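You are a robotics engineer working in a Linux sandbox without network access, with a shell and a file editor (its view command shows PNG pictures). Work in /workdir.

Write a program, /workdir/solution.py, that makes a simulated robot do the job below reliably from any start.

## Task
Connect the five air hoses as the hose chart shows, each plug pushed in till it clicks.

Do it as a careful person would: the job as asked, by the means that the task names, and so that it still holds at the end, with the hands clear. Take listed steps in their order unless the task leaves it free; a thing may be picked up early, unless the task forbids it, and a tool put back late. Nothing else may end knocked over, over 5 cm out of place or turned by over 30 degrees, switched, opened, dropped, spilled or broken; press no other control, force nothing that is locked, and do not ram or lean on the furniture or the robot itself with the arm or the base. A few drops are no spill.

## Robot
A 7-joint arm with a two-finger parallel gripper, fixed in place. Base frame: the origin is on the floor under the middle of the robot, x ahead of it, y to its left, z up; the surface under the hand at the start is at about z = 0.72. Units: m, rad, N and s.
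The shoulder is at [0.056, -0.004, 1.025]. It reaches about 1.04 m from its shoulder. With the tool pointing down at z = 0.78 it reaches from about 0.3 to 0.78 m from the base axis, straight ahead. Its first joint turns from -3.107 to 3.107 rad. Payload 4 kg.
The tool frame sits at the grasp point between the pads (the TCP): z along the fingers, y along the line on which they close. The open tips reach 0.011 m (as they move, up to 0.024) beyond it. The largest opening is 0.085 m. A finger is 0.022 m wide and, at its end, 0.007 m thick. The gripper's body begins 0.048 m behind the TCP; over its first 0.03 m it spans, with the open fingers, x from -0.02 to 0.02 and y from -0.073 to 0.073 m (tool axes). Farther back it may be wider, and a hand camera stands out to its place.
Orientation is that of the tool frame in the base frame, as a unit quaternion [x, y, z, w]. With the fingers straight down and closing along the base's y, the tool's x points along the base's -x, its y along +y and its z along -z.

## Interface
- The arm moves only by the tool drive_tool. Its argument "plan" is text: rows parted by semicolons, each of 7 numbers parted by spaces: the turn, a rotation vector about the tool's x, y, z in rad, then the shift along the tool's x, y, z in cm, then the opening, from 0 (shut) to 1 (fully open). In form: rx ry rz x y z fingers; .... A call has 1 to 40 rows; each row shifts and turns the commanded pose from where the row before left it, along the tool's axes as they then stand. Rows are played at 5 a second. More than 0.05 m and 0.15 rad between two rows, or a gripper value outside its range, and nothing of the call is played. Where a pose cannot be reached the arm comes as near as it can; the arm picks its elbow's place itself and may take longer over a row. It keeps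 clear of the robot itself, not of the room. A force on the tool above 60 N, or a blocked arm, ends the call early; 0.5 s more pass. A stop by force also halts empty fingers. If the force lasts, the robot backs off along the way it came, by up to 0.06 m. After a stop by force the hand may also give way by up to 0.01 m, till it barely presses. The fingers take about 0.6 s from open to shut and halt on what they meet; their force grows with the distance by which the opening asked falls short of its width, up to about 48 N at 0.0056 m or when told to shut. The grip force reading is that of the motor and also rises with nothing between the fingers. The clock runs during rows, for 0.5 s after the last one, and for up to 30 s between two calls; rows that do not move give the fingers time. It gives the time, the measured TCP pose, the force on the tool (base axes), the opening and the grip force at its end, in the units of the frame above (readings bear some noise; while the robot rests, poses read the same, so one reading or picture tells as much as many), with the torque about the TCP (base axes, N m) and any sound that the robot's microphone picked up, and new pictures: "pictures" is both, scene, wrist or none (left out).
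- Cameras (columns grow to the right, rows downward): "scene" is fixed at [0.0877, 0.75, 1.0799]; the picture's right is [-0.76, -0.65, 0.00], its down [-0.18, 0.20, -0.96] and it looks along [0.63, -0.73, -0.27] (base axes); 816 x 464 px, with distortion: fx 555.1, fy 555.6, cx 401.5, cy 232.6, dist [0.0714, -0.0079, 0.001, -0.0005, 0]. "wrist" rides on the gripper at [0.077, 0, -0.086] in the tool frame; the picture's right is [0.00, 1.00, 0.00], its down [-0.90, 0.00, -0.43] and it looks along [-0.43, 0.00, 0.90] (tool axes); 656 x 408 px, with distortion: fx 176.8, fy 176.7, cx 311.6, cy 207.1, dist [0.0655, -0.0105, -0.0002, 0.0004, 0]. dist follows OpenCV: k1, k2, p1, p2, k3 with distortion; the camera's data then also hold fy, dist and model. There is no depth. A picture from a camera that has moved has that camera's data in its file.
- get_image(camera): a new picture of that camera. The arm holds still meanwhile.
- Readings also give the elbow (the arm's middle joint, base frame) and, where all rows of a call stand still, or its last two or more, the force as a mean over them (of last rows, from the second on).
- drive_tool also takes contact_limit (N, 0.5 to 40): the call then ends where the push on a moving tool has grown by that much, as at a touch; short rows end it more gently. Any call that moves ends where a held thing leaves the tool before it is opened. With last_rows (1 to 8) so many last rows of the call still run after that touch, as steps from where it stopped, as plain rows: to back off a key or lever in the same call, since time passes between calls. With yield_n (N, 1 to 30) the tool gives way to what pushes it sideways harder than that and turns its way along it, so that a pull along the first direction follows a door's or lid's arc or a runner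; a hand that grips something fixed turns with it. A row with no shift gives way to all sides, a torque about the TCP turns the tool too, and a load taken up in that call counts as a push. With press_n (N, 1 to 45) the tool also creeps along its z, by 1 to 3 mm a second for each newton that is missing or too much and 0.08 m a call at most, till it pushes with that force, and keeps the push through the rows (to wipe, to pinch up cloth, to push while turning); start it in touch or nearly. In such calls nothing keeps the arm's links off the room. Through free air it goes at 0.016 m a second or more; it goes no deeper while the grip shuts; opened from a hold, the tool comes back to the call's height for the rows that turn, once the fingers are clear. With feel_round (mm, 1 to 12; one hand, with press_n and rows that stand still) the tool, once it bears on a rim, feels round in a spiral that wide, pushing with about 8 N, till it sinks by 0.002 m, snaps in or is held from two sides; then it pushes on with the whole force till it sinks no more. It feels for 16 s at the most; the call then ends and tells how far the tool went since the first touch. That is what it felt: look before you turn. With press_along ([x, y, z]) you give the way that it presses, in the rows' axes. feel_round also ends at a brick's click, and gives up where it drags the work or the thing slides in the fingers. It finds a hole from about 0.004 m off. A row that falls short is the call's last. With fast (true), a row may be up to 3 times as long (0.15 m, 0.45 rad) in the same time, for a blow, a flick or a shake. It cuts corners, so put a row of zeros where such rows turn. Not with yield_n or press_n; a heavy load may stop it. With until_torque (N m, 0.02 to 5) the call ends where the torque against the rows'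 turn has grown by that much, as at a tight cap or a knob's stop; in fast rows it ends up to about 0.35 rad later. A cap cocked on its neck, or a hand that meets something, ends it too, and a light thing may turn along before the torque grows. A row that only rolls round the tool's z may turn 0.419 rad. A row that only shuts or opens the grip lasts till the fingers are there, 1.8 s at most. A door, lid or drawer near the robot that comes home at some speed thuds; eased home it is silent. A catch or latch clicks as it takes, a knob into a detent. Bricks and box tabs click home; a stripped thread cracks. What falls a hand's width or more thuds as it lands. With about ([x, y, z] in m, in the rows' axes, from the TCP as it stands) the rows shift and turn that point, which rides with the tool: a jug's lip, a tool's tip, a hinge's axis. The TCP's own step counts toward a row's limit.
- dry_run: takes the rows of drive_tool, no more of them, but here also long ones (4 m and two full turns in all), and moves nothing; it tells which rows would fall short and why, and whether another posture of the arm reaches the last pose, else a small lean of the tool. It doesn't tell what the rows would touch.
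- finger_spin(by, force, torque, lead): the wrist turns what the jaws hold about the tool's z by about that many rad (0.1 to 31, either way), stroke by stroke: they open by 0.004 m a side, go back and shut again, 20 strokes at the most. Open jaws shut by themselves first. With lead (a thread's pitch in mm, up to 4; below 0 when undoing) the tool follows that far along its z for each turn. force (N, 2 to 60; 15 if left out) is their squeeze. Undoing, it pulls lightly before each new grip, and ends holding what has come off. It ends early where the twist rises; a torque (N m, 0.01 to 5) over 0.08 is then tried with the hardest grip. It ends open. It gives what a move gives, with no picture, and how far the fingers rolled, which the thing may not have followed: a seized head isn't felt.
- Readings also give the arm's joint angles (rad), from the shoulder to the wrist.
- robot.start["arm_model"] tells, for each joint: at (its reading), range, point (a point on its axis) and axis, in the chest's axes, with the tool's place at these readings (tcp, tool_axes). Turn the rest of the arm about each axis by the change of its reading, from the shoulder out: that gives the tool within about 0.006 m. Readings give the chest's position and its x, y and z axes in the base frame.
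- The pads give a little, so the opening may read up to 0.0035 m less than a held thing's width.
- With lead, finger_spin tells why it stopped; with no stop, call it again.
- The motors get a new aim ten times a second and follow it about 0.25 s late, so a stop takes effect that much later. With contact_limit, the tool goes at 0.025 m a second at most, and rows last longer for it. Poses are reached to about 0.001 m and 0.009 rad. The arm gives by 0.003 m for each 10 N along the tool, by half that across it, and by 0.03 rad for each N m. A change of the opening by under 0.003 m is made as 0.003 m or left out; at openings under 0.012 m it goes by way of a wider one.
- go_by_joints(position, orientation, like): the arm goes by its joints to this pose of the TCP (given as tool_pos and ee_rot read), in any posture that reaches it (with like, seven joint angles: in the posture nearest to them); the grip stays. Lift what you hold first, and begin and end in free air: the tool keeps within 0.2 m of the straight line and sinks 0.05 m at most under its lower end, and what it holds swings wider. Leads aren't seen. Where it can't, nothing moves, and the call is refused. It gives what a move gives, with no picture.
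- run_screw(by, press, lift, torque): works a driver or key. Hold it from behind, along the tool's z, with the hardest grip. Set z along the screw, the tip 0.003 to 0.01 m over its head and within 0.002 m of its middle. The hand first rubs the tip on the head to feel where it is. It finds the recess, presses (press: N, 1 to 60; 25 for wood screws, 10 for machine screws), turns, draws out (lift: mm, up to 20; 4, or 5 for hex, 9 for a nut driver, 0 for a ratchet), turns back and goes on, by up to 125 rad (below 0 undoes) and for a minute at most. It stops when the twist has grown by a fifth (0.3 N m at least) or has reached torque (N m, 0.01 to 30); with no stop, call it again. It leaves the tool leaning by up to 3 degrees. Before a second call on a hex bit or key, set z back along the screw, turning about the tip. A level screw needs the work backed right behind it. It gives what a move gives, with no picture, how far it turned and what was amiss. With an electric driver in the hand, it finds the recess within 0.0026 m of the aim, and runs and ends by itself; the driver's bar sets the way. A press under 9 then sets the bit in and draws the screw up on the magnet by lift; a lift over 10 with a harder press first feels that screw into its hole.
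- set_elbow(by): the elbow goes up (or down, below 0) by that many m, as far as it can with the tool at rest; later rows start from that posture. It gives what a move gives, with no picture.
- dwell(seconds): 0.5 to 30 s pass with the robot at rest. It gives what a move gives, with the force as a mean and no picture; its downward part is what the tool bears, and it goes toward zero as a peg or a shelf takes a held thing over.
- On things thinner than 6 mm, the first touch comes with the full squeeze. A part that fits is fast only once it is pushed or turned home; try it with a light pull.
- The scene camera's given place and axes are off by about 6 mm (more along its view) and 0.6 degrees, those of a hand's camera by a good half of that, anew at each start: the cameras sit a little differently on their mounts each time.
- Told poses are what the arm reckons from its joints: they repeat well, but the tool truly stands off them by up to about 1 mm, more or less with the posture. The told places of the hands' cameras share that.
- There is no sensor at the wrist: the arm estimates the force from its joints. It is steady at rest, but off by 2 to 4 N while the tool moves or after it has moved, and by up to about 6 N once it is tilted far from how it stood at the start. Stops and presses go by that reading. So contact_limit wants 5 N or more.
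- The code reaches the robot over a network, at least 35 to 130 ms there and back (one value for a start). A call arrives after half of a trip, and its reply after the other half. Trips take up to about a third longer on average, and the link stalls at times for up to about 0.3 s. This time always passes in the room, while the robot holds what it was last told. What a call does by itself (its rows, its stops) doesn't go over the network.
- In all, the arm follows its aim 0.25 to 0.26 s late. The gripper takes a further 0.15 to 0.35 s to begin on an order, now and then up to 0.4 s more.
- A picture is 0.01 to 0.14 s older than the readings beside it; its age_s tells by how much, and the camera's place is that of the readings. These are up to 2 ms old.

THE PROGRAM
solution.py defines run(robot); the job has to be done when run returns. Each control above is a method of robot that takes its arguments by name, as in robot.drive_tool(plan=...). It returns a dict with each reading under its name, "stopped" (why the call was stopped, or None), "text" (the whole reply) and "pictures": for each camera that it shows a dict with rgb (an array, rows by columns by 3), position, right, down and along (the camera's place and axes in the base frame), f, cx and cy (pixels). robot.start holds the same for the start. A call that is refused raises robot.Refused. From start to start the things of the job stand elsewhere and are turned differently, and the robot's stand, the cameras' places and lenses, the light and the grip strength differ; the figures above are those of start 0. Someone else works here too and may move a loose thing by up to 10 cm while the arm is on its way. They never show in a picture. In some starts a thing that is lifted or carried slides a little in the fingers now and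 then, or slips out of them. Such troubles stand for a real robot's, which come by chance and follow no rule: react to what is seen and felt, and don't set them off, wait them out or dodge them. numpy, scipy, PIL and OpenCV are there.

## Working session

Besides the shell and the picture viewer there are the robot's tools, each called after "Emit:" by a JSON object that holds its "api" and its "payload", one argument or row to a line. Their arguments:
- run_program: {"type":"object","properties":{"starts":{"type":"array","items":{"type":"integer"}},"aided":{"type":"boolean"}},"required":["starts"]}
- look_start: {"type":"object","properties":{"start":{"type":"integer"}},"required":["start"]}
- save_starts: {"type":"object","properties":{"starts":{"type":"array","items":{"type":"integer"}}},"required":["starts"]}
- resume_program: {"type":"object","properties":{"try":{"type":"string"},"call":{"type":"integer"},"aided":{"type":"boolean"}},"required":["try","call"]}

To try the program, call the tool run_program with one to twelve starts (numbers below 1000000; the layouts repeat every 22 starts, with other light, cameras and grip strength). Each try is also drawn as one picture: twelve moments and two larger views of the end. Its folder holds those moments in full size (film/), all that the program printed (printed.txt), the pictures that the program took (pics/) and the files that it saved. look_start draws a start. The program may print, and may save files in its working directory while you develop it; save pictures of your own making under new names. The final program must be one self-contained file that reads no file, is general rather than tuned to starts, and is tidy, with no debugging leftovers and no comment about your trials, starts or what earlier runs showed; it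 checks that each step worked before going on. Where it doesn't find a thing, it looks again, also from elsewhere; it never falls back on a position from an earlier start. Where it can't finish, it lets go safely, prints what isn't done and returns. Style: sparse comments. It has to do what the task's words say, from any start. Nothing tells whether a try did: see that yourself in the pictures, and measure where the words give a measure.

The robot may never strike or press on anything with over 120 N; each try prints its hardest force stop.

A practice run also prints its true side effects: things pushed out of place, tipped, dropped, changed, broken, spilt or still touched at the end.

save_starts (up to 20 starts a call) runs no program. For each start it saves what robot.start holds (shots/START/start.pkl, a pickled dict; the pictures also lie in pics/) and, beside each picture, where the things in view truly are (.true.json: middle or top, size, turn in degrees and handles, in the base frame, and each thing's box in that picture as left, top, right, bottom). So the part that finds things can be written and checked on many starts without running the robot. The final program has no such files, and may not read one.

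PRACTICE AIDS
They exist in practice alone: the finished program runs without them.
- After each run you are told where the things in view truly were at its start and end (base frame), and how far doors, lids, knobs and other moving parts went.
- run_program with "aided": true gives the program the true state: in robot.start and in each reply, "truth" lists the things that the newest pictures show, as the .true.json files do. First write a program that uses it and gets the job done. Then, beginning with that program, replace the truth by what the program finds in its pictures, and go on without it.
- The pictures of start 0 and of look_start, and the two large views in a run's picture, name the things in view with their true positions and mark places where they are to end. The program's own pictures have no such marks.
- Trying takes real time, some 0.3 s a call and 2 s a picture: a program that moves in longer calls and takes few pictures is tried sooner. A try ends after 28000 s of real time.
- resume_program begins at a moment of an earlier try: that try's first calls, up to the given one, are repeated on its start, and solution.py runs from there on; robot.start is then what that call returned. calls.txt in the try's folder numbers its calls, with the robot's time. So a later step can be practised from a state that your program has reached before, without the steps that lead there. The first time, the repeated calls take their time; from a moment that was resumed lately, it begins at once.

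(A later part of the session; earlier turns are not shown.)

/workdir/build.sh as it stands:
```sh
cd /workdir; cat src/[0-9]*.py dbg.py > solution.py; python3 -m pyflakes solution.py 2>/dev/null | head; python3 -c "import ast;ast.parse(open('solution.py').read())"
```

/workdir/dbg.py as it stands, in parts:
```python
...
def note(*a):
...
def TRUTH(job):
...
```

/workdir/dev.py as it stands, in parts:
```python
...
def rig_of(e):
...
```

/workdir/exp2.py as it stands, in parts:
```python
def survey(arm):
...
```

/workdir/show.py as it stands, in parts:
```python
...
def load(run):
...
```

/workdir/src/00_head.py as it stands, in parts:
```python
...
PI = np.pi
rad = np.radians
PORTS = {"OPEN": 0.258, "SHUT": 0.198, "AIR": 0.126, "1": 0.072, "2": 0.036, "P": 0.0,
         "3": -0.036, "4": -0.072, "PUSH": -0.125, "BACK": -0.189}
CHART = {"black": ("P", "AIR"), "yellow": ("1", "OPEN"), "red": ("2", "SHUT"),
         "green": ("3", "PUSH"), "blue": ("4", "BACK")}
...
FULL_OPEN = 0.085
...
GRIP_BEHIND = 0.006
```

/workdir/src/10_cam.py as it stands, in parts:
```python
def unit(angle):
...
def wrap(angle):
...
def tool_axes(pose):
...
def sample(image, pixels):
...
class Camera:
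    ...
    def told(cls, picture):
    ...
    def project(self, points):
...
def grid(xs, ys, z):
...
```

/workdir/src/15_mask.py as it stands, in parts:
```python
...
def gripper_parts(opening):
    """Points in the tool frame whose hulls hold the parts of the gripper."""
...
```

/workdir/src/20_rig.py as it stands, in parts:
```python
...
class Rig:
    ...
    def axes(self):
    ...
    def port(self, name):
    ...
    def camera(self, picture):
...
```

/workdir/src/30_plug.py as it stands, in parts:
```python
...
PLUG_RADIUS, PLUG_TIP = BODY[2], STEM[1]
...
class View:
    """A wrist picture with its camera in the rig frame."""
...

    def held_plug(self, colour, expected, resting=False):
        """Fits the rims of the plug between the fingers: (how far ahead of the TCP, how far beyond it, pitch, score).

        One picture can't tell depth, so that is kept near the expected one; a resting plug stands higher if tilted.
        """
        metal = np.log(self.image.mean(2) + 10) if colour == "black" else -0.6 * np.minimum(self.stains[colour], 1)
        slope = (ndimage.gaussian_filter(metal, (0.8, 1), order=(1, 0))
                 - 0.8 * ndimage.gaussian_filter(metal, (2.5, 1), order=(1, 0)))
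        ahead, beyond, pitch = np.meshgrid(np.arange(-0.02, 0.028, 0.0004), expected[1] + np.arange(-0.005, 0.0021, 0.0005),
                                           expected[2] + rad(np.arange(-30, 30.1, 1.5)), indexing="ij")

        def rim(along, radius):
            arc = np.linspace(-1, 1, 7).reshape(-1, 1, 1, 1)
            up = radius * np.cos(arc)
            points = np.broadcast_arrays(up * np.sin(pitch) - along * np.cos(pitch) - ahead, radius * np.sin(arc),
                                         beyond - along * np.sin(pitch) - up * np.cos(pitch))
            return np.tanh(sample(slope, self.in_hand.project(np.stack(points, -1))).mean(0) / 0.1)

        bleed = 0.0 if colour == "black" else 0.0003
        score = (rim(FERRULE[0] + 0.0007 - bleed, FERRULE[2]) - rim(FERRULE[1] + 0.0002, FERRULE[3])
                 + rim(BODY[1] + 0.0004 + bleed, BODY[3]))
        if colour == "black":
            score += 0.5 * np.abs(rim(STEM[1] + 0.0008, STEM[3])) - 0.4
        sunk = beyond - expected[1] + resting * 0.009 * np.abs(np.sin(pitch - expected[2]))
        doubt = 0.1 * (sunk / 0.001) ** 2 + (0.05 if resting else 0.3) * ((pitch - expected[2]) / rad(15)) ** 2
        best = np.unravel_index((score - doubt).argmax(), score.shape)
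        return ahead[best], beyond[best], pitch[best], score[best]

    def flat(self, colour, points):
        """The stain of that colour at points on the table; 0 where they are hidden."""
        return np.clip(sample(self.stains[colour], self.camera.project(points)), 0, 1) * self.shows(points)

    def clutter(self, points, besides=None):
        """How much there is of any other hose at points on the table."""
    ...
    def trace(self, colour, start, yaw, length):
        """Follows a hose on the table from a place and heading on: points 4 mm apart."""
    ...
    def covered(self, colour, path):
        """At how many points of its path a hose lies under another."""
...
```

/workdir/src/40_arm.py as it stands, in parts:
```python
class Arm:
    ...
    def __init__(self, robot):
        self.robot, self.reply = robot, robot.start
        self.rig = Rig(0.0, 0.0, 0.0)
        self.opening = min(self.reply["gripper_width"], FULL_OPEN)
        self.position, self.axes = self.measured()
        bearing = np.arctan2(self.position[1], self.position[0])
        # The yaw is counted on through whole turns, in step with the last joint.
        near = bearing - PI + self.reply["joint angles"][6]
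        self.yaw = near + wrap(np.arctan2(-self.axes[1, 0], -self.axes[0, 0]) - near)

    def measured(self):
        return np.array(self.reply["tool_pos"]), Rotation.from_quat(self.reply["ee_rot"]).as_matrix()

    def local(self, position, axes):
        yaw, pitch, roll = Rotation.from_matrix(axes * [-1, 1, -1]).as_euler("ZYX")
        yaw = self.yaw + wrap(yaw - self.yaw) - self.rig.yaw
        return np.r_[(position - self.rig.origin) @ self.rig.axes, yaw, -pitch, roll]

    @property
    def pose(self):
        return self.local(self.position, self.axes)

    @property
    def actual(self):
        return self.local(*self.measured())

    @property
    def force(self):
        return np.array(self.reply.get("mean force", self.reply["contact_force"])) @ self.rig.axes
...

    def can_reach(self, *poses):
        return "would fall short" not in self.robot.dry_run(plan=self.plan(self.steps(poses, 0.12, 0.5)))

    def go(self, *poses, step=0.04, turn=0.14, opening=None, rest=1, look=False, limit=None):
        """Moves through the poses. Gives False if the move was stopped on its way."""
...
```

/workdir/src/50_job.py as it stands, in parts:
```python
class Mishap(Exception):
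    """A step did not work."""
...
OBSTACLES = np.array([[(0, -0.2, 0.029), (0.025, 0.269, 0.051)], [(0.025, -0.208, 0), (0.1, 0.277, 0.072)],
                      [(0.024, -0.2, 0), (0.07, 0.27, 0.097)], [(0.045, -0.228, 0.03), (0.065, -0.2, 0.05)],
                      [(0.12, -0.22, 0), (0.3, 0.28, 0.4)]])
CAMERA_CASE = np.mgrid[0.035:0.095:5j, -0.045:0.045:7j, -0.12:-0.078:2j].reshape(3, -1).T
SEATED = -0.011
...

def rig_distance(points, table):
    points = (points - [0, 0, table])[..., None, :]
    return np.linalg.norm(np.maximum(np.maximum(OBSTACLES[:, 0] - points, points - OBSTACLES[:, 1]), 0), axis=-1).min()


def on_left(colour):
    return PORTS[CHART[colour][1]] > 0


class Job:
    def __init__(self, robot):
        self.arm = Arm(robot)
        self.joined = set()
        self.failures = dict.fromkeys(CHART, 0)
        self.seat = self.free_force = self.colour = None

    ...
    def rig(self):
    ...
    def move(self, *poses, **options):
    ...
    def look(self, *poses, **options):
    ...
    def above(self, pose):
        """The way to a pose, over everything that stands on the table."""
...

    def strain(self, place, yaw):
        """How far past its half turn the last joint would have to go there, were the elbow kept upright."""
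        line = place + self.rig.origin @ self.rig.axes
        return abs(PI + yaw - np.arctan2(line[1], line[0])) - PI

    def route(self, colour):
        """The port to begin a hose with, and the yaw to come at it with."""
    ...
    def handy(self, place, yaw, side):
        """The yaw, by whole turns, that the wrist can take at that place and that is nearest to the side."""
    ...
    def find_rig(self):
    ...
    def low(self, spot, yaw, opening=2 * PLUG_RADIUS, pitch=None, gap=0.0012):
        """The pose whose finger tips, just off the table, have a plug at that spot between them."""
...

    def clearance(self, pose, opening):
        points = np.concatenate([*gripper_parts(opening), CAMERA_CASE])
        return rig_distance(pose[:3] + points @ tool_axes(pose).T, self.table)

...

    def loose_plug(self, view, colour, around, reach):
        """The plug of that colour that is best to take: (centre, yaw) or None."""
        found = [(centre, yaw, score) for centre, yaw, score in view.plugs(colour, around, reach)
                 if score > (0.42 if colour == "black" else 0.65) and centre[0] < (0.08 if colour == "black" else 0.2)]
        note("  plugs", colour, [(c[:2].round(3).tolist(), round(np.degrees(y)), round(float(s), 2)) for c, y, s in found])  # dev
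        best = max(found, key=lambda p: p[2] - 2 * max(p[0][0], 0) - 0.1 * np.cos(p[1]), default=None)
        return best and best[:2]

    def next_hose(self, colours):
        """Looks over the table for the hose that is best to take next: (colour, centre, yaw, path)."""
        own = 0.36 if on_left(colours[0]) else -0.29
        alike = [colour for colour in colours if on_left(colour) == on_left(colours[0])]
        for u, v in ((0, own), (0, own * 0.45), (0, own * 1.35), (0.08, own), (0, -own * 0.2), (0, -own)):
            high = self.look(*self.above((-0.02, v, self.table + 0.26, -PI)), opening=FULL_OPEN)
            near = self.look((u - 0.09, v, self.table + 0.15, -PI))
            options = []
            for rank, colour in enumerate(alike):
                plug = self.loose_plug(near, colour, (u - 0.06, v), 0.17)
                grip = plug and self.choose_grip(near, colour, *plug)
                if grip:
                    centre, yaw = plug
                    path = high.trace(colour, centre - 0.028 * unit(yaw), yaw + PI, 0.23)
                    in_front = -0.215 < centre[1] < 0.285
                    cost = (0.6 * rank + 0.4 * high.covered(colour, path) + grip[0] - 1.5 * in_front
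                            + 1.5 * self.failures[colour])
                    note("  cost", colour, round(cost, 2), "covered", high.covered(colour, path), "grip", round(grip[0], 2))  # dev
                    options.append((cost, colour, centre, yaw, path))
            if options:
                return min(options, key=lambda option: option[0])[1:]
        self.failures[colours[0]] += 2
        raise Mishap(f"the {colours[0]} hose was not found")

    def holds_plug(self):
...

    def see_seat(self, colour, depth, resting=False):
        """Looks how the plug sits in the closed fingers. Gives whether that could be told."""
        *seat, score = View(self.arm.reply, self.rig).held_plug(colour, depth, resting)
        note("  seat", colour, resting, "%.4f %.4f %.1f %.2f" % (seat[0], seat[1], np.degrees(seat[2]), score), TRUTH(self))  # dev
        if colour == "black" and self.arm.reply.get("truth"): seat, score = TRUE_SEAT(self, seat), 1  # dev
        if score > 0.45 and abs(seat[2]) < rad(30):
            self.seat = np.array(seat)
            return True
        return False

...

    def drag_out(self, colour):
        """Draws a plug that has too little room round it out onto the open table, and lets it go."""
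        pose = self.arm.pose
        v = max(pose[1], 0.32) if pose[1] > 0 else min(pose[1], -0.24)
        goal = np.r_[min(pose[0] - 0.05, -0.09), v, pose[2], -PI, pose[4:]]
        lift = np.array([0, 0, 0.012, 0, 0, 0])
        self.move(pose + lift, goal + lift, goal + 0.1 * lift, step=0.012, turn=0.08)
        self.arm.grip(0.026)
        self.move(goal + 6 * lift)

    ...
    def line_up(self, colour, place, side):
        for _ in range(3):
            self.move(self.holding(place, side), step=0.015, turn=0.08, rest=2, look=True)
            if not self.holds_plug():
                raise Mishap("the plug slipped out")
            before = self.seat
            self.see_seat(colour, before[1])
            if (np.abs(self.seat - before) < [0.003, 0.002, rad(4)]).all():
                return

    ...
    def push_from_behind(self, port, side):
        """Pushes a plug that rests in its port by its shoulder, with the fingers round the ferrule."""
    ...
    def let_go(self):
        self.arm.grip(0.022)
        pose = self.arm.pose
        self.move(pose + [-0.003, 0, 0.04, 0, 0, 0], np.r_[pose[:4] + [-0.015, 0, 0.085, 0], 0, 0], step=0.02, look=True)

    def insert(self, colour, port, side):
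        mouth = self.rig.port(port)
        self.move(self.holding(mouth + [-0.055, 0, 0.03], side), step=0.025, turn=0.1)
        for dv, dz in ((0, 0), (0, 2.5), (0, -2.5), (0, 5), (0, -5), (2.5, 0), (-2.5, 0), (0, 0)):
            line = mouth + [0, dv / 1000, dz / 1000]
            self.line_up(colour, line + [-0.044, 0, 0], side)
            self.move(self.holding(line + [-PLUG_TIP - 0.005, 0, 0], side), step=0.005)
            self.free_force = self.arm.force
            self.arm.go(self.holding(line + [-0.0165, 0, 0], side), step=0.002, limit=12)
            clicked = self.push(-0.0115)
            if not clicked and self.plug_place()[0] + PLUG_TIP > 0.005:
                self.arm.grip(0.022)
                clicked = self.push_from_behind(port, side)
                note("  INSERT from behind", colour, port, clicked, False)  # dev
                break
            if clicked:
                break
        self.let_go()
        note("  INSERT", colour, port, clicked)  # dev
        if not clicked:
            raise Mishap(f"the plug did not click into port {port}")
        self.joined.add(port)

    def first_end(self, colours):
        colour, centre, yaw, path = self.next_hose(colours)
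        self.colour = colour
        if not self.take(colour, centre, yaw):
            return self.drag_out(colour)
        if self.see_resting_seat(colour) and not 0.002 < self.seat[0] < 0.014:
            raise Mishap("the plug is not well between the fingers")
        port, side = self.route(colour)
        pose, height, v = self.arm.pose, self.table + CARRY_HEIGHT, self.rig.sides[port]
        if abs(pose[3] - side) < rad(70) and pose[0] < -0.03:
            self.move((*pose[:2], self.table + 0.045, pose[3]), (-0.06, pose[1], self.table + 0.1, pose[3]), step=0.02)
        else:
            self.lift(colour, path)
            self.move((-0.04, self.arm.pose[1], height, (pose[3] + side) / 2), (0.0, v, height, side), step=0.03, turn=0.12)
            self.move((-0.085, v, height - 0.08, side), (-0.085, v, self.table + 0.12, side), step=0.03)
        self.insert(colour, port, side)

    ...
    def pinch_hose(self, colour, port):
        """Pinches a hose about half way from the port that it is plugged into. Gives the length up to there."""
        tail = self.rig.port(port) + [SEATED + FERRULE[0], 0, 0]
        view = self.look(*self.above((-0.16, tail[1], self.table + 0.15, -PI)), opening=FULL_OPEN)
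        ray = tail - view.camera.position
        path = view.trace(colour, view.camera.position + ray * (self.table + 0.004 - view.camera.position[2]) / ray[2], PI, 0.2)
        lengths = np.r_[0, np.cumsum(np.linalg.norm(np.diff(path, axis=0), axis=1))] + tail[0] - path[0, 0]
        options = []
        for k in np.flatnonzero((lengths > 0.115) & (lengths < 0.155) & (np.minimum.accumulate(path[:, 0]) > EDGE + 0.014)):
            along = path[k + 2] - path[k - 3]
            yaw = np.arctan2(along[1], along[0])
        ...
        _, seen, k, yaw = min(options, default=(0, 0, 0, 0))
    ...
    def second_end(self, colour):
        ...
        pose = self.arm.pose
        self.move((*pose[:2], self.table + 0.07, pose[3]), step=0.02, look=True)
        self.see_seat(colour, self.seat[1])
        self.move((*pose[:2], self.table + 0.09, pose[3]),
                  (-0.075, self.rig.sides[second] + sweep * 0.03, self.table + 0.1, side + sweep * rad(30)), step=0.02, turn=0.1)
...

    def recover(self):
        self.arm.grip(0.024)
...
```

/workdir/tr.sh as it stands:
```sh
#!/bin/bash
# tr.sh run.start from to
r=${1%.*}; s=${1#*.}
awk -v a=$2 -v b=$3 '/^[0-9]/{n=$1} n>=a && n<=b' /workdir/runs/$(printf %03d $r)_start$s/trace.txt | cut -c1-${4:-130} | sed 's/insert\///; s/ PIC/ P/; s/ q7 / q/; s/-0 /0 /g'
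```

View /workdir/v/a.png

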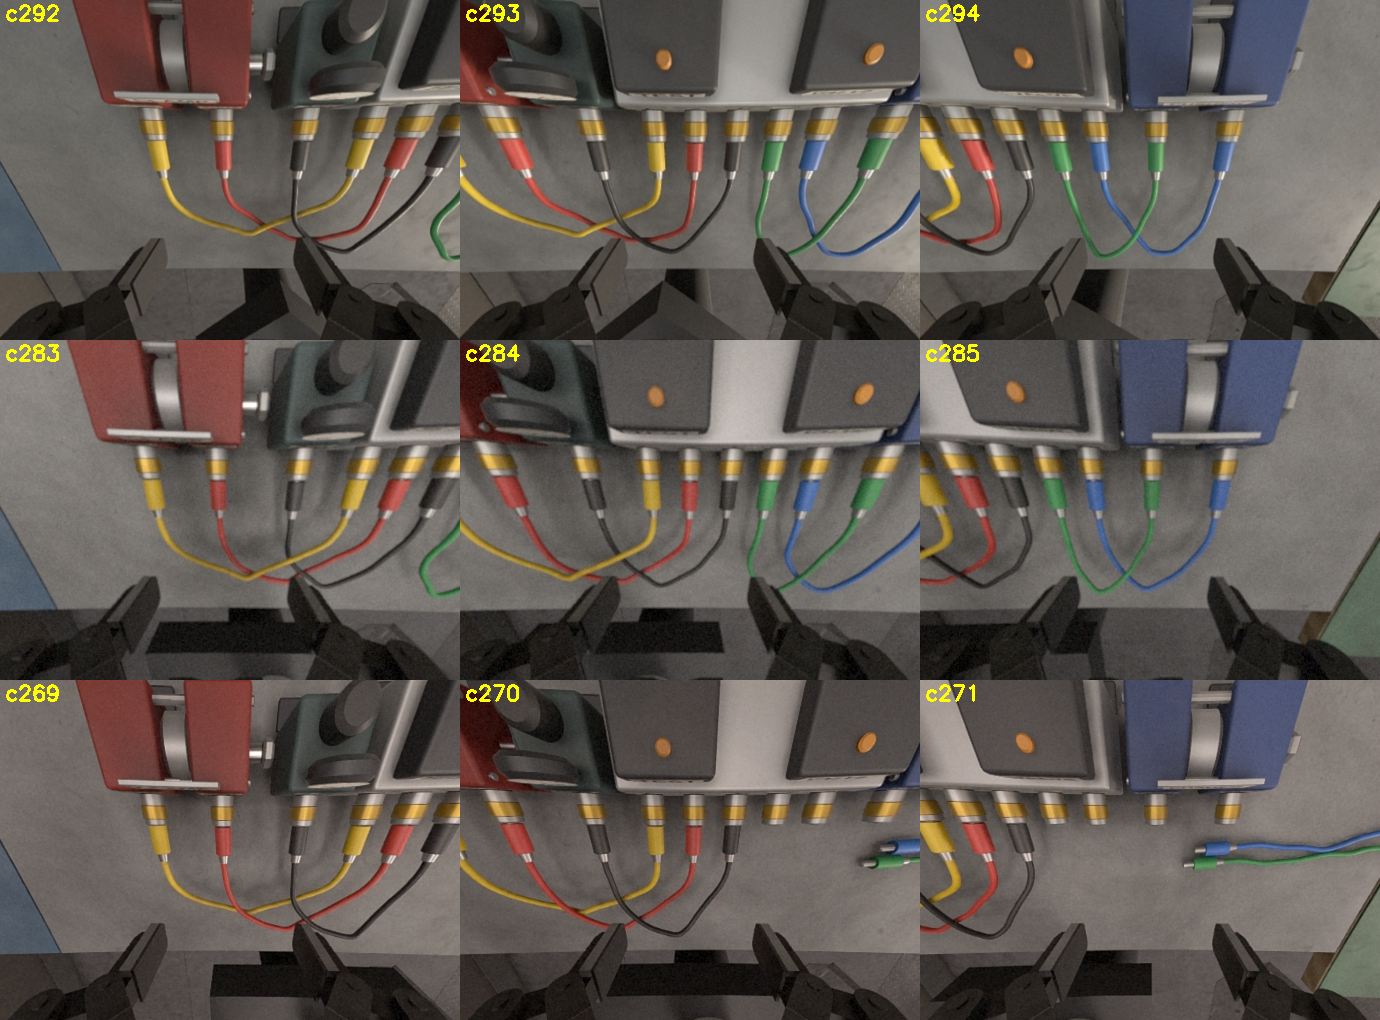

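```bash
cd /workdir; cp -r src src_013; python3 - <<'EOF'
s=open('src/30_plug.py').read()
s=s.replace('''    def held_plug(self, colour, expected, resting=False):''','''    def metal(self, colour):
        """A picture in which a plug's bare metal stands out from its body and its hose."""
        return np.log(self.image.mean(2) + 10) if colour == "black" else -0.6 * np.minimum(self.stains[colour], 1)

    def held_plug(self, colour, expected, resting=False):''')
s=s.replace('''        metal = np.log(self.image.mean(2) + 10) if colour == "black" else -0.6 * np.minimum(self.stains[colour], 1)
        slope''','''        metal = self.metal(colour)
        slope''')
s=s.replace('''    def flat(self''','''    def plug_in_port(self, colour, port):
        """Where along u the middle of the plug in that port is, seen from above; None if the port is empty."""
        us, metal = np.arange(-0.026, -0.004, 0.0005), self.metal(colour)

        def mean(start, end, radius):
            points = self.rig.port(port) + grid(np.linspace(start, end, 9), [-0.0012, 0, 0.0012], radius).reshape(-1, 3)
            return sample(metal, self.camera.project(points + us[:, None, None] * [1, 0, 0])).mean(1)

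        ferrule, body, hose = mean(-0.024, -0.016, 0.0035), mean(-0.014, 0.0, 0.007), mean(-0.03, -0.0255, 0.003)
        contrast = 2 * ferrule - body - hose
        return us[contrast.argmax()], contrast.max(), (ferrule - np.maximum(body, hose)).max()

    def flat(self''')
open('src/30_plug.py','w').write(s)
EOF
cat > t18.py <<'EOF'
from dev import *
for run in sys.argv[1:]:
    L=load(run);ns=[n for n,e in L.items() if e['pictures']][-4:-1]
    VS=[View(L[n],rig_of(L[n])) for n in ns]
    o=''
    for col,ports in CHART.items():
        for p in ports:
            V=min(VS,key=lambda V:abs(V.camera.position[1]-PORTS[p]))
            r=V.plug_in_port(col,p);o+=' %s %.1f %.2f %.2f|'%(p,r[0]*1000,r[1],r[2])
    print(run,o)
EOF
python3 t18.py 13.1 13.6 13.10 13.13 13.17 13.20
```

```text
13.1  P -10.5 1.46 0.67| AIR -11.5 1.41 0.51| 1 -10.5 0.95 0.45| OPEN -10.5 0.89 0.42| 2 -11.0 0.95 0.43| SHUT -10.5 0.96 0.48| 3 -11.0 1.00 0.48| PUSH -11.0 1.04 0.52| 4 -11.0 0.94 0.44| BACK -10.5 0.88 0.36|
13.6  P -10.5 1.49 0.68| AIR -10.5 1.61 0.70| 1 -10.0 0.98 0.48| OPEN -11.5 0.88 0.39| 2 -10.0 0.99 0.47| SHUT -10.0 0.98 0.49| 3 -11.0 1.04 0.51| PUSH -11.0 1.06 0.53| 4 -10.0 1.01 0.51| BACK -10.0 0.97 0.42|
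13.10  P -10.0 1.53 0.73| AIR -11.5 1.41 0.55| 1 -10.5 0.97 0.48| OPEN -11.5 0.87 0.37| 2 -11.5 0.98 0.47| SHUT -11.0 0.95 0.46| 3 -10.5 1.05 0.52| PUSH -10.5 1.05 0.52| 4 -12.0 0.97 0.46| BACK -10.0 0.94 0.41|
13.13  P -12.0 1.61 0.68| AIR -10.5 1.33 0.56| 1 -10.0 0.97 0.47| OPEN -10.5 0.94 0.45| 2 -10.0 0.96 0.47| SHUT -9.5 0.91 0.45| 3 -10.5 0.91 0.37| PUSH -11.0 1.03 0.51| 4 -11.0 0.95 0.47| BACK -11.5 0.93 0.41|
13.17  P -11.0 1.37 0.58| AIR -10.5 1.45 0.55| 1 -10.5 0.93 0.44| OPEN -11.0 0.94 0.47| 2 -11.5 0.97 0.46| SHUT -10.5 0.98 0.49| 3 -26.0 0.00 0.00| PUSH -26.0 0.00 0.00| 4 -10.5 1.00 0.49| BACK -11.5 0.84 0.31|
13.20  P -10.0 1.47 0.71| AIR -10.0 1.44 0.57| 1 -10.0 0.96 0.47| OPEN -10.0 0.87 0.40| 2 -10.5 0.97 0.47| SHUT -11.0 0.99 0.49| 3 -26.0 0.00 0.00| PUSH -26.0 0.00 0.00| 4 -26.0 0.00 0.00| BACK -13.5 0.51 0.00|
```

```bash
cd /workdir; python3 - <<'EOF'
s=open('src/30_plug.py').read()
s=s.replace('''        contrast = 2 * ferrule - body - hose
        return us[contrast.argmax()], contrast.max(), (ferrule - np.maximum(body, hose)).max()
''','''        return us[(2 * ferrule - body - hose).argmax()] if (ferrule - np.maximum(body, hose)).max() > 0.18 else None
''')
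open('src/30_plug.py','w').write(s)

s=open('src/40_arm.py').read()
s=s.replace('''        self.opening = min(self.reply["gripper_width"], FULL_OPEN)
        self.position, self.axes = self.measured()
        bearing = np.arctan2(self.position[1], self.position[0])
        # The yaw is counted on through whole turns, in step with the last joint.
        near = bearing - PI + self.reply["joint angles"][6]
        self.yaw = near + wrap(np.arctan2(-self.axes[1, 0], -self.axes[0, 0]) - near)
''','''        self.opening = min(self.reply["gripper_width"], FULL_OPEN)
        self.heard = ""
        self.begin_here()

    def begin_here(self):
        self.position, self.axes = self.measured()
        # The yaw is counted on through whole turns, in step with the last joint.
        near = self.bearing - PI + self.reply["joint angles"][6]
        self.yaw = near + wrap(np.arctan2(-self.axes[1, 0], -self.axes[0, 0]) - near)

    @property
    def bearing(self):
        return np.arctan2(self.position[1], self.position[0])

    @property
    def flipped(self):
        return self.reply["joint angles"][5] < 0

    def unflip(self):
        """Takes the same pose with the elbow upright and the wrist bent the usual way."""
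        like = [self.bearing, 0.35, 0, 1.6, 0, 1.2, wrap(self.yaw + PI - self.bearing)]
        self.reply = self.robot.go_by_joints(position=self.reply["tool_pos"], orientation=self.reply["ee_rot"],
                                             like=[float(angle) for angle in like])
        self.begin_here()
''')
a=s.index('    def can_reach(');b=s.index('    def go(')
s=s[:a]+s[b:]
open('src/40_arm.py','w').write(s)

s=open('src/50_job.py').read()
def rep(old,new):
    global s
    assert s.count(old)==1,(s.count(old),old)
    s=s.replace(old,new)
def between(a,b,new):
    global s
    i=s.index(a);j=s.index(b,i) if b else len(s)
    s=s[:i]+new+s[j:]
between('def rig_distance','def on_left','''def rig_distance(points, table, plugged=()):
    """How near the points come to the rig, with a plug in each of these ports."""
    boxes = np.array([*OBSTACLES, *([(-0.075, PORTS[port] - 0.008, 0.03), (0, PORTS[port] + 0.008, 0.048)] for port in plugged)])
    points = (points - [0, 0, table])[..., None, :]
    return np.linalg.norm(np.maximum(np.maximum(boxes[:, 0] - points, points - boxes[:, 1]), 0), axis=-1).min()


''')
rep('''        self.joined = set()
''','''        self.joined, self.not_home, self.bad_grips = set(), set(), []
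''')
rep('''    def strain(self''','''    def look_down(self, u, v, height):
        """A view from above, which leaves the hand open and the wrist in its usual posture."""
        pose = (u, v, self.table + height, -PI)
        view = self.look(*self.above(pose), opening=FULL_OPEN)
        if self.arm.flipped:
            self.move((-0.13, v, self.table + 0.4, -PI))
            self.arm.unflip()
            view = self.look(pose)
        return view

    def strain(self''')
between('    def clearance(','    def loose_plug','''    def clearance(self, pose, opening, plugged):
        points = np.concatenate([*gripper_parts(opening), CAMERA_CASE])
        return rig_distance(pose[:3] + points @ tool_axes(pose).T, self.table, plugged)

    def choose_grip(self, view, colour, centre, yaw, plugged):
        """The best way to take a lying plug: (cost, pose, opening), or None if there is no room."""
        yaw = self.handy(centre, yaw, self.route(colour)[1])
        finger = np.array([(x, side, z) for x in np.linspace(-0.012, 0.012, 7) for side in (-1, 1) for z in (0, 0.004, 0.008)])
        options = []
        for pitch, ahead in ((None, 0), (None, -0.004), (-20, 0), (-30, 0.003), (-42, 0.005)):
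            for opening, twist in ((0.03, 0), (0.03, -12), (0.03, 12), (0.021, 0)):
                spot = centre + (ahead - GRIP_BEHIND) * unit(yaw)
                pose = self.low(spot, yaw + rad(twist), pitch=pitch and rad(pitch))
                if self.clearance(pose, opening, plugged) > 0.003:
                    prints = (spot - [0, 0, 0.004] + finger[:, :1] * unit(pose[3])
                              + finger[:, 1:2] * (opening / 2 + finger[:, 2:] - 0.002) * unit(pose[3] + PI / 2))
                    failed = sum(np.linalg.norm(bad[:2] - pose[:2]) < 0.01 and abs(bad[3] - pose[3]) < rad(7)
                                 and wide == opening for bad, wide in self.bad_grips)
                    cost = (10 * view.clutter(prints, colour).mean() + 3 * abs(pose[4]) + 50 * abs(ahead)
                            + abs(twist) / 50 + 0.2 * (opening < 0.025) + failed)
                    options.append((cost, pose, opening))
        return min(options, key=lambda option: option[0], default=None)

''')
between('''            high = self.look(*self.above((-0.02''','''            if options:''','''            high = self.look_down(-0.02, v, 0.26)
            near = self.look_down(u - 0.09, v, 0.15)
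            options = []
            for rank, colour in enumerate(alike):
                plug = self.loose_plug(near, colour, (u - 0.06, v), 0.17)
                grip = plug and self.choose_grip(near, colour, *plug, self.joined)
                if grip:
                    centre, yaw = plug
                    path = high.trace(colour, centre - 0.028 * unit(yaw), yaw + PI, 0.23)
                    later = self.choose_grip(near, colour, *plug, set(PORTS) - set(CHART[colour]))
                    boxed_in = not later or later[0] > grip[0] + 0.3
                    in_front = -0.215 < centre[1] < 0.285
                    cost = (0.6 * rank + 0.4 * high.covered(colour, path) + (-3 if boxed_in else grip[0])
                            - 1.5 * in_front + 1.5 * self.failures[colour])
                    note("  cost", colour, round(cost, 2), "covered", high.covered(colour, path), "grip", round(grip[0], 2), boxed_in)  # dev
                    options.append((cost, colour, centre, yaw, path, near))
''')
rep('(colour, centre, yaw, path)."""','(colour, centre, yaw, path, view)."""')
between('    def see_seat(','    def drag_out','''    def see_seat(self, colour, resting=False):
        """Looks how the plug sits in the closed fingers. Gives whether that could be told."""
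        *seat, score = View(self.arm.reply, self.rig).held_plug(colour, self.seat, resting)
        note("  seat", colour, resting, "%.4f %.4f %.1f %.2f" % (seat[0], seat[1], np.degrees(seat[2]), score), TRUTH(self))  # dev
        if score > 1.3:
            self.seat = np.array(seat)
        return score > 1.3

    def see_resting_seat(self, colour):
        pose = self.arm.actual
        depth = (self.table + PLUG_RADIUS - pose[2]) / tool_axes(pose)[2, 2]
        self.seat = np.array([GRIP_BEHIND, depth, -pose[4]])
        return self.see_seat(colour, resting=True)

    def take(self, colour, centre, yaw, view):
        """Closes the fingers on a lying plug. Gives whether the grip is square."""
        grip = self.choose_grip(view, colour, centre, yaw, self.joined)
        for _ in range(3):
            hover = grip[1] - np.r_[0.065 * tool_axes(grip[1])[:, 2], 0, 0, 0]
            while self.clearance(hover, 0.04, self.joined) < 0.005:
                hover[2] += 0.01
            view = self.look(*self.above(hover), opening=0.04)
            plug = self.loose_plug(view, colour, centre, 0.025) or self.loose_plug(view, colour, centre, 0.12)
            if not plug:
                raise Mishap("the plug is not where it was")
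            moved = np.linalg.norm(plug[0] - centre) > 0.01 or abs(wrap(plug[1] - yaw)) > rad(20)
            centre, yaw = plug
            grip = self.choose_grip(view, colour, centre, yaw, self.joined)
            if not grip:
                raise Mishap("there is no room for the fingers")
            if not moved:
                break
        _, pose, opening = grip
        self.bad_grips.append((pose, opening))
        self.move(np.r_[pose[:2], max(hover[2] - 0.015, pose[2] + 0.05), pose[3:]], opening=opening, step=0.01, rest=2)
        if not self.arm.go(pose, step=0.005, limit=8 + 4 * min(self.failures[colour], 3)):
            if self.arm.actual[2] > pose[2] + 0.002:
                raise Mishap("the fingers met something")
        self.arm.grip(0, look=True)
        if not self.holds_plug():
            raise Mishap("the fingers missed the plug")
        self.bad_grips.pop()
        return abs(pose[4]) < rad(12)

''')
rep("self.see_seat(colour, before[1])","self.see_seat(colour)")
rep('''        colour, centre, yaw, path = self.next_hose(colours)''','''        colour, centre, yaw, path, view = self.next_hose(colours)''')
rep("self.take(colour, centre, yaw):","self.take(colour, centre, yaw, view):")
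rep("not 0.002 < self.seat[0] < 0.014","not -0.003 < self.seat[0] < 0.0145")
rep('''self.look(*self.above((-0.16, tail[1], self.table + 0.15, -PI)), opening=FULL_OPEN)''','''self.look_down(-0.16, tail[1], 0.15)''')
rep('''        self.move((*pose[:2], self.table + 0.07, pose[3]), step=0.02, look=True)
        self.see_seat(colour, self.seat[1])
''','')
rep('''        self.move(pose + [-0.003, 0, 0.04, 0, 0, 0], np.r_[pose[:4] + [-0.015, 0, 0.085, 0], 0, 0], step=0.02, look=True)''',
'''        self.move(pose + [-0.003, 0, 0.04, 0, 0, 0], np.r_[pose[:4] + [-0.015, 0, 0.085, 0], 0, 0], step=0.02)''')
rep('''        self.let_go()
        note("  INSERT", colour, port, clicked)  # dev
        if not clicked:
            raise Mishap(f"the plug did not click into port {port}")
        self.joined.add(port)
''','''        note("  INSERT", colour, port, clicked)  # dev
        if not clicked:
            raise Mishap(f"the plug did not click into port {port}")
        self.joined.add(port)
        self.let_go()

    def press_home(self, port):
        self.colour = next(colour for colour in CHART if port in CHART[colour])
        self.failures[self.colour] += 1
        self.not_home.remove(port)
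        mouth = self.rig.port(port)
        side = min((0, -2 * PI), key=lambda yaw: self.strain(mouth, yaw))
        self.move(*self.above((-0.05, mouth[1], self.table + 0.12, side)), opening=0.022)
        self.push_from_behind(port, side)
        self.let_go()
''')
between('    def recover(self)',None,'''    def survey(self):
        """Looks which plugs are in their ports and which of these stand out. Two views have to agree on a change."""
        views = [self.look_down(-0.06, v, 0.13) for v in (0.25, 0.18, 0.08, 0.0, -0.1, -0.18)]
        for colour, ports in CHART.items():
            for port in ports:
                nearest = sorted(views, key=lambda view: abs(view.camera.position[1] - PORTS[port]))[:2]
                places = [u for u in (view.plug_in_port(colour, port) for view in nearest) if u is not None]
                note("  survey", port, np.round(places, 4))  # dev
                if not places:
                    self.joined.discard(port)
                    self.not_home.discard(port)
                elif (max(places) < SEATED - 0.0028) if port in self.joined else (len(places) == 2):
                    note("  MISHAP survey", port, np.round(places, 4))  # dev
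                    self.joined.add(port)
                    self.not_home.add(port)

    def let_go_safely(self):
        """Lays down whatever is held and raises the hand."""
        arm = self.arm
        pose = arm.pose
        in_port = abs(pose[2] - self.table - 0.06) < 0.015 and pose[0] > -0.04 and -0.21 < pose[1] < 0.28
        if arm.opening == 0 and arm.reply["gripper_width"] > 0.003 and pose[2] > self.table + 0.045 and not in_port:
            u = np.clip(pose[0], -0.13, -0.1)
            arm.go((u, *pose[1:4]), (u, pose[1], min(pose[2], self.table + 0.09), pose[3]), step=0.02)
            arm.go((u, pose[1], self.table + 0.03, pose[3]), step=0.005, limit=10)
        arm.grip(max(arm.opening, 0.022))
        pose = arm.pose
        arm.go(pose + [0, 0, 0.04, 0, 0, 0], (*pose[:2], max(pose[2] + 0.04, self.table + 0.13), pose[3]), step=0.02)

    def unfinished(self):
        return [colour for colour in ("yellow", "red", "black", "blue", "green")
                if not self.joined.issuperset(CHART[colour]) or self.not_home.intersection(CHART[colour])]

    def connect_all(self):
        surveyed, shaken = False, False
        for _ in range(50):
            left = [colour for colour in self.unfinished() if self.failures[colour] < 6]
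            if surveyed and not left:
                return
            loose = [port for colour in left for port in CHART[colour] if port in self.not_home]
            begun = [colour for colour in left if self.joined.intersection(CHART[colour])]
            self.colour, surveyed = None, False
            try:
                if shaken or not left:
                    shaken = False
                    self.survey()
                    surveyed = True
                elif loose:
                    self.press_home(loose[0])
                elif begun:
                    self.second_end(begun[0])
                else:
                    self.first_end(left)
            except (Mishap, self.arm.robot.Refused) as mishap:
                note("  MISHAP", self.colour, mishap)  # dev
                if self.colour:
                    self.failures[self.colour] += 1
                    shaken = True
                self.let_go_safely()


def run(robot):
    job = Job(robot)
    try:
        job.find_rig()
        job.connect_all()
        job.move(*job.above((-0.1, 0.03, job.table + 0.28, -PI)))
    except (Mishap, robot.Refused) as mishap:
        print("Stopped:", mishap)
        job.let_go_safely()
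    for colour in job.unfinished():
        print(f"Not done: the {colour} hose, {' to '.join(CHART[colour])}")
''')
open('src/50_job.py','w').write(s)
EOF
sh build.sh
cat > b1.py <<'EOF'
def body(job):
    job.joined = {"1","OPEN","2","SHUT","P","AIR"}
    job.arm.yaw = job.rig.yaw + 0.0 + wrap(job.arm.yaw - job.rig.yaw)
    job.connect_all()
EOF
./tr.sh 13.20 176 183; python3 resume.py 13.20 180 b1.py; sed -n 176,184p runs/013_start20/calls.txt | cut -c1-150
```

```text
176 430s push [-0.0218 -0.0000 0.7744] 0 15 0 w14.8 F[-15 -1 3] q1.2 
177 433s push [-0.0199 -0.0001 0.7742] 0 15 0 w14.8 F[-16 -1 2] q1.2  heard: snap
  push True F 18 depth 0.0138 stalls 0
178 434s push [-0.0198 -0.0000 0.7742] 0 15 0 w14.8 F[3 -2 1] q1.2 
179 436s let_go [-0.0210 0.0001 0.7740] 0 15 0 w22.4 F[2 -1 2] q1.2 
180 439s let_go [-0.0355 0.0006 0.8593] 0 0 0 w22.4 F[2 -1 0] q0.7 P
  INSERT black P True
181 446s next_hose [-0.0212 -0.2893 0.9819] 180 0 0 w85.3 F[1 0 0] q-1.6 P
182 447s next_hose [-0.0909 -0.2892 0.8707] 180 0 0 w85.3 F[0 0 0] q-1.3 P
  plugs blue [([-0.133, -0.206], -163, 0.98)]
  cost blue -1.5 covered 0 grip 0.0
  plugs green [([-0.084, -0.336], -179, 0.98)]
  cost green 0.6 covered 0 grip 0.0
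183 452s take [-0.1273 -0.2040 0.8103] -163 0 0 w39.5 F[1 0 0] q-0.9 P
  plugs blue [([-0.134, -0.206], -163, 0.97)]
176 430.1 s drive_tool
177 432.8 s drive_tool
178 434.2 s drive_tool
179 436.2 s drive_tool
180 438.9 s drive_tool
181 445.5 s drive_tool
182 447.3 s drive_tool
183 451.7 s drive_tool
184 453.7 s drive_tool
```

```bash
cd /workdir; python3 - <<'EOF'
s=open('src/50_job.py').read()
s=s.replace('''        in_port = abs(pose[2] - self.table - 0.06) < 0.015 and pose[0] > -0.04 and -0.21 < pose[1] < 0.28
''','').replace(" and not in_port:",":")
open('src/50_job.py','w').write(s)
EOF
cat > b1.py <<'EOF'
def body(job):
    job.joined = {"1","OPEN","2","SHUT","P","AIR"}
    print(np.degrees(job.arm.pose[3]))
    job.connect_all()
    print(job.unfinished())
EOF
python3 resume.py 13.20 180 b1.py
```

```text
(no output)
```

Emit:
{"api": "resume_program", "payload": {
  "try": "013_start20",
  "call": 180,
  "aided": true
}}

```text
start 20: the program ran to its end; ended at 761 s after 129 calls; force stops 0; side effects: none; picture: runs/014_start20/film.png
truly, at the start (base frame, m): black air hose middle [0.507, 0.413, 0.724]; black hose plug middle [0.369, 0.427, 0.727], turned -95.0 degrees; black hose plug middle [0.645, 0.402, 0.727], turned 85.0 degrees; yellow air hose middle [0.491, 0.28, 0.724]; yellow hose plug middle [0.346, 0.312, 0.727], turned -102.0 degrees; yellow hose plug middle [0.634, 0.24, 0.727], turned 73.0 degrees; red air hose middle [0.52, 0.366, 0.724]; red hose plug middle [0.371, 0.372, 0.727], turned -92.0 degrees; red hose plug middle [0.668, 0.361, 0.727], turned 88.0 degrees; green air hose middle [0.487, -0.343, 0.724]; green hose plug middle [0.349, -0.344, 0.727], turned -90.0 degrees; green hose plug middle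 [0.626, -0.342, 0.727], turned 90.0 degrees; blue air hose middle [0.435, -0.184, 0.724]; blue hose plug middle [0.299, -0.214, 0.727], turned -73.0 degrees; blue hose plug middle [0.572, -0.174, 0.727], turned 89.0 degrees
truly, at the end (base frame, m): black air hose middle [0.35, 0.058, 0.762]; black hose plug middle [0.422, 0.118, 0.76], turned 91.0 degrees; black hose plug middle [0.422, -0.008, 0.76], turned 89.0 degrees; yellow air hose middle [0.357, 0.161, 0.751]; yellow hose plug middle [0.422, 0.25, 0.76], turned 91.0 degrees; yellow hose plug middle [0.422, 0.065, 0.76], turned 89.0 degrees; red air hose middle [0.349, 0.114, 0.756]; red hose plug middle [0.421, 0.19, 0.76], turned 91.0 degrees; red hose plug middle [0.422, 0.028, 0.76], turned 89.0 degrees; green air hose middle [0.347, -0.081, 0.757]; green hose plug middle [0.422, -0.133, 0.76], turned 90.0 degrees; green hose plug middle [0.422, -0.044, 0.76], turned 90.0 degrees; blue air hose middle [0.349, -0.134, 0.756]; blue hose plug middle [0.422, -0.197, 0.76], turned 90.0 degrees; blue hose plug middle [0.421, -0.08, 0.76], turned 89.0 degrees; hose chart middle [0.727, -0.104, 0.853], turned -90.0 degrees
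truly, parts that move: card tray right inner wall turns from 90 (shut) to 0 (open) degrees: 0 at the start, 0 to 0 on the way, 0 at the end
-0.01670112712637182
2   MISHAP None it found no way there; nothing moved
6   MISHAP None it found no way there; nothing moved
10   MISHAP None it found no way there; nothing moved
14   MISHAP None it found no way there; nothing moved
[]
```

```bash
cd /workdir; ./tr.sh 14.20 0 30 140; python3 - <<'EOF'
from show import load
import numpy as np
L=load('14.20')
for n,e in L.items():
    if n<28: print(n,e['where'],np.round(e['joint angles'],2).tolist(),np.round(e['tool_pos'],3).tolist())
EOF
grep survey runs/014_start20/trace.txt | tail -18; python3 - <<'EOF'
import pickle
d=pickle.load(open('/workdir/shots/20/start.pkl','rb'))
for j in d['arm_model']['joints'] if 'joints' in d['arm_model'] else d['arm_model'].items(): print(j)
EOF
```

```text
1 446s next_hose/look_down [-0.0216 -0.2901 0.9809] 180 0 0 w85.3 F[2 1 0] q-1.6 P
2 448s next_hose/look_down [-0.1311 -0.2889 1.1208] 180 0 0 w85.3 F[1 0 -0] q-1.5 
  MISHAP None it found no way there; nothing moved
3 449s body/let_go_safely [-0.1309 -0.2890 1.1209] 180 0 0 w85.3 F[2 0 -0] q-1.5 
4 451s body/let_go_safely [-0.1310 -0.2889 1.1608] 180 0 0 w85.3 F[2 0 1] q-1.6 
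5 453s next_hose/look_down [-0.0202 -0.2905 0.9801] 180 0 0 w85.3 F[1 0 0] q-1.6 P
6 455s next_hose/look_down [-0.1308 -0.2898 1.1201] 180 0 0 w85.3 F[2 0 0] q-1.5 
  MISHAP None it found no way there; nothing moved
7 457s body/let_go_safely [-0.1305 -0.2898 1.1198] 180 0 0 w85.3 F[2 0 0] q-1.5 
8 459s body/let_go_safely [-0.1306 -0.2898 1.1602] 180 0 0 w85.3 F[0 0 -0] q-1.6 
9 461s next_hose/look_down [-0.0204 -0.2902 0.9797] 180 0 0 w85.3 F[1 1 2] q-1.6 P
10 463s next_hose/look_down [-0.1299 -0.2901 1.1202] 180 0 0 w85.3 F[2 1 -0] q-1.5 
  MISHAP None it found no way there; nothing moved
11 465s body/let_go_safely [-0.1300 -0.2901 1.1204] 180 0 0 w85.3 F[2 1 -1] q-1.5 
12 466s body/let_go_safely [-0.1299 -0.2902 1.1602] 180 0 0 w85.3 F[2 1 0] q-1.6 
13 469s next_hose/look_down [-0.0203 -0.2901 0.9795] 180 0 0 w85.3 F[2 0 1] q-1.6 P
14 471s next_hose/look_down [-0.1306 -0.2905 1.1209] 180 0 0 w85.3 F[2 0 0] q-1.5 
  MISHAP None it found no way there; nothing moved
15 472s body/let_go_safely [-0.1302 -0.2905 1.1206] 180 0 0 w85.3 F[2 0 0] q-1.5 
16 474s body/let_go_safely [-0.1297 -0.2903 1.1607] 180 0 0 w85.3 F[1 -1 1] q-1.6 
17 476s next_hose/look_down [-0.0206 -0.2903 0.9796] 180 0 0 w85.3 F[2 0 -1] q-1.6 P
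18 478s next_hose/look_down [-0.1297 -0.2900 1.1199] 180 0 0 w85.3 F[1 0 -1] q-1.5 
19 495s body/next_hose/look_down/unflip [-0.1301 -0.2902 1.1196] -180 0 0 w85.3 F[2 0 1] q0.9 
20 497s next_hose/look_down [-0.0194 -0.2898 0.9806] -180 0 0 w85.3 F[2 0 1] q0.7 P
21 499s next_hose/look_down [-0.0888 -0.2897 0.8706] 180 0 0 w85.3 F[2 1 0] q0.8 P
  plugs blue [([-0.133, -0.206], -164, 0.98)]
  cost blue -1.5 covered 0 grip 0.0 False
  plugs green [([-0.084, -0.336], -180, 0.98)]
  cost green 0.6 covered 0 grip 0.0 False
22 504s take [-0.1274 -0.2031 0.8102] -164 0 0 w39.5 F[2 0 -0] q0.9 P
  plugs blue [([-0.134, -0.205], -164, 0.98)]
23 506s body/take [-0.1270 -0.2036 0.7956] -164 0 0 w29.6 F[1 1 1] q0.9 
24 509s body/take [-0.1270 -0.2039 0.7448] -164 0 0 w29.6 F[1 1 0] q0.9 
25 511s body/take [-0.1272 -0.2042 0.7448] -164 0 0 w14.8 F[2 1 -0] q0.9 P
  seat blue True 0.0052 0.0167 -2.8 2.33 T 0.0064 0.0178 0
26 513s body/lift [-0.1273 -0.2041 0.7567] -164 0 0 w14.8 F[1 0 -0] q0.9 
27 520s body/lift [-0.3003 -0.2296 0.7600] 180 0 0 w14.8 F[2 1 -0] q1.1 
28 523s body/lift [-0.2201 -0.2805 0.8907] 180 0 0 w14.8 F[1 1 -0] q1.0 
29 526s body/lift [-0.0407 -0.2799 1.0706] 180 0 0 w14.8 F[2 0 0] q0.6 P
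30 532s body [-0.0007 -0.1891 1.0708] 0 0 0 w15.1 F[1 0 -1] q-2.6 
1 next_hose/look_down [0.09, 0.92, 1.66, 1.57, 2.23, -1.64, -1.6] [0.411, -0.298, 0.981]
2 next_hose/look_down [0.08, 0.65, 1.86, 1.47, 2.49, -1.82, -1.49] [0.301, -0.297, 1.121]
3 body/let_go_safely [0.08, 0.65, 1.85, 1.47, 2.49, -1.82, -1.49] [0.301, -0.297, 1.121]
4 body/let_go_safely [0.06, 0.58, 1.8, 1.34, 2.54, -1.9, -1.57] [0.301, -0.297, 1.161]
5 next_hose/look_down [0.08, 0.87, 1.59, 1.57, 2.26, -1.59, -1.64] [0.412, -0.298, 0.98]
6 next_hose/look_down [0.1, 0.6, 1.79, 1.47, 2.54, -1.78, -1.54] [0.302, -0.298, 1.12]
7 body/let_go_safely [0.1, 0.61, 1.79, 1.47, 2.53, -1.78, -1.54] [0.302, -0.298, 1.12]
8 body/let_go_safely [0.06, 0.57, 1.79, 1.34, 2.55, -1.89, -1.58] [0.302, -0.298, 1.16]
9 next_hose/look_down [0.08, 0.88, 1.6, 1.57, 2.26, -1.59, -1.64] [0.412, -0.298, 0.98]
10 next_hose/look_down [0.09, 0.61, 1.79, 1.46, 2.53, -1.79, -1.54] [0.302, -0.298, 1.12]
11 body/let_go_safely [0.09, 0.61, 1.79, 1.46, 2.53, -1.79, -1.54] [0.302, -0.298, 1.12]
12 body/let_go_safely [0.06, 0.58, 1.79, 1.33, 2.55, -1.89, -1.58] [0.302, -0.298, 1.16]
13 next_hose/look_down [0.08, 0.88, 1.6, 1.57, 2.26, -1.59, -1.64] [0.412, -0.298, 0.98]
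14 next_hose/look_down [0.09, 0.61, 1.8, 1.46, 2.53, -1.79, -1.54] [0.302, -0.298, 1.121]
15 body/let_go_safely [0.09, 0.61, 1.79, 1.46, 2.53, -1.79, -1.54] [0.302, -0.298, 1.121]
16 body/let_go_safely [0.06, 0.58, 1.79, 1.33, 2.55, -1.89, -1.58] [0.303, -0.298, 1.161]
17 next_hose/look_down [0.08, 0.89, 1.61, 1.57, 2.25, -1.6, -1.63] [0.412, -0.298, 0.98]
18 next_hose/look_down [0.09, 0.62, 1.8, 1.46, 2.52, -1.79, -1.53] [0.303, -0.298, 1.12]
19 body/next_hose/look_down/unflip [-0.89, 0.17, 0.0, 1.44, 0.0, 1.54, 0.9] [0.302, -0.298, 1.12]
20 next_hose/look_down [-0.73, 0.42, -0.04, 1.54, 0.02, 1.19, 0.69] [0.413, -0.298, 0.981]
21 next_hose/look_down [-0.83, 0.46, -0.02, 1.89, 0.01, 0.78, 0.79] [0.344, -0.298, 0.871]
22 take [-0.78, 0.46, -0.09, 2.23, 0.09, 0.46, 0.91] [0.305, -0.211, 0.81]
23 body/take [-0.77, 0.5, -0.08, 2.24, 0.1, 0.4, 0.9] [0.305, -0.212, 0.796]
24 body/take [-0.74, 0.65, -0.04, 2.27, 0.12, 0.23, 0.88] [0.305, -0.212, 0.745]
25 body/take [-0.76, 0.65, -0.05, 2.27, 0.12, 0.23, 0.89] [0.305, -0.212, 0.745]
26 body/lift [-0.77, 0.61, -0.06, 2.26, 0.12, 0.26, 0.89] [0.305, -0.212, 0.757]
27 body/lift [-1.32, 0.56, -0.05, 2.5, 0.22, 0.09, 1.06] [0.132, -0.238, 0.76]
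120 752s survey/look_down [-0.0594 0.2504 0.8497] 180 0 0 w85.3 F[3 1 -0] q7 -0.7 PIC
121 753s survey/look_down [-0.0592 0.1800 0.8506] 180 0 0 w85.3 F[2 -0 1] q7 -0.5 PIC
122 755s survey/look_down [-0.0603 0.0803 0.8504] 180 -0 0 w85.3 F[1 1 0] q7 -0.2 PIC
123 757s survey/look_down [-0.0603 0.0003 0.8499] 180 -0 0 w85.3 F[2 -0 -0] q7 0.0 PIC
124 759s survey/look_down [-0.0604 -0.1005 0.8498] 180 -0 0 w85.3 F[1 -0 1] q7 0.4 PIC
125 761s survey/look_down [-0.0603 -0.1803 0.8497] 180 -0 0 w85.3 F[1 -0 1] q7 0.6 PIC
  survey P [-0.01 -0.01]
  survey AIR [-0.01   -0.0105]
  survey 1 [-0.01   -0.0105]
  survey OPEN [-0.0095 -0.01  ]
  survey 2 [-0.011 -0.011]
  survey SHUT [-0.011 -0.011]
  survey 3 [-0.01   -0.0105]
  survey PUSH [-0.01   -0.0105]
  survey 4 [-0.011 -0.011]
  survey BACK [-0.0105 -0.0105]
('at', [0.03456, 0.26285, -0.52726, 1.45438, 0.13195, 1.45962, 2.58012])
('range', [[-3.05433, 3.05433], [-2.19911, 2.19911], [-3.05433, 3.05433], [0.03491, 2.53073], [-3.05433, 3.05433], [-2.04204, 2.04204], [-3.05433, 3.05433]])
('point', [[0.06, 0.0, -0.1284], [0.0602, -0.0054, 0.0], [0.115, -0.0099, 0.2032], [0.1664, -0.0026, 0.4071], [0.3385, 0.1131, 0.3849], [0.4275, 0.1693, 0.3731], [0.4274, 0.1695, 0.2057]])
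('axis', [[0.0, 0.0, 1.0], [-0.0346, 0.9994, 0.0], [-0.2597, -0.009, -0.9656], [-0.5155, 0.8469, 0.1308], [-0.8412, -0.5292, 0.1109], [-0.5324, 0.8465, 0.0], [0.0, -0.0001, 1.0]])
('slides', [False, False, False, False, False, False, False])
('tcp', [0.4274, 0.1695, 0.0636])
('tool_axes', [[-1.0, 0.0, 0.0], [0.0, 1.0, 0.0001], [0.0, 0.0001, -1.0]])
```

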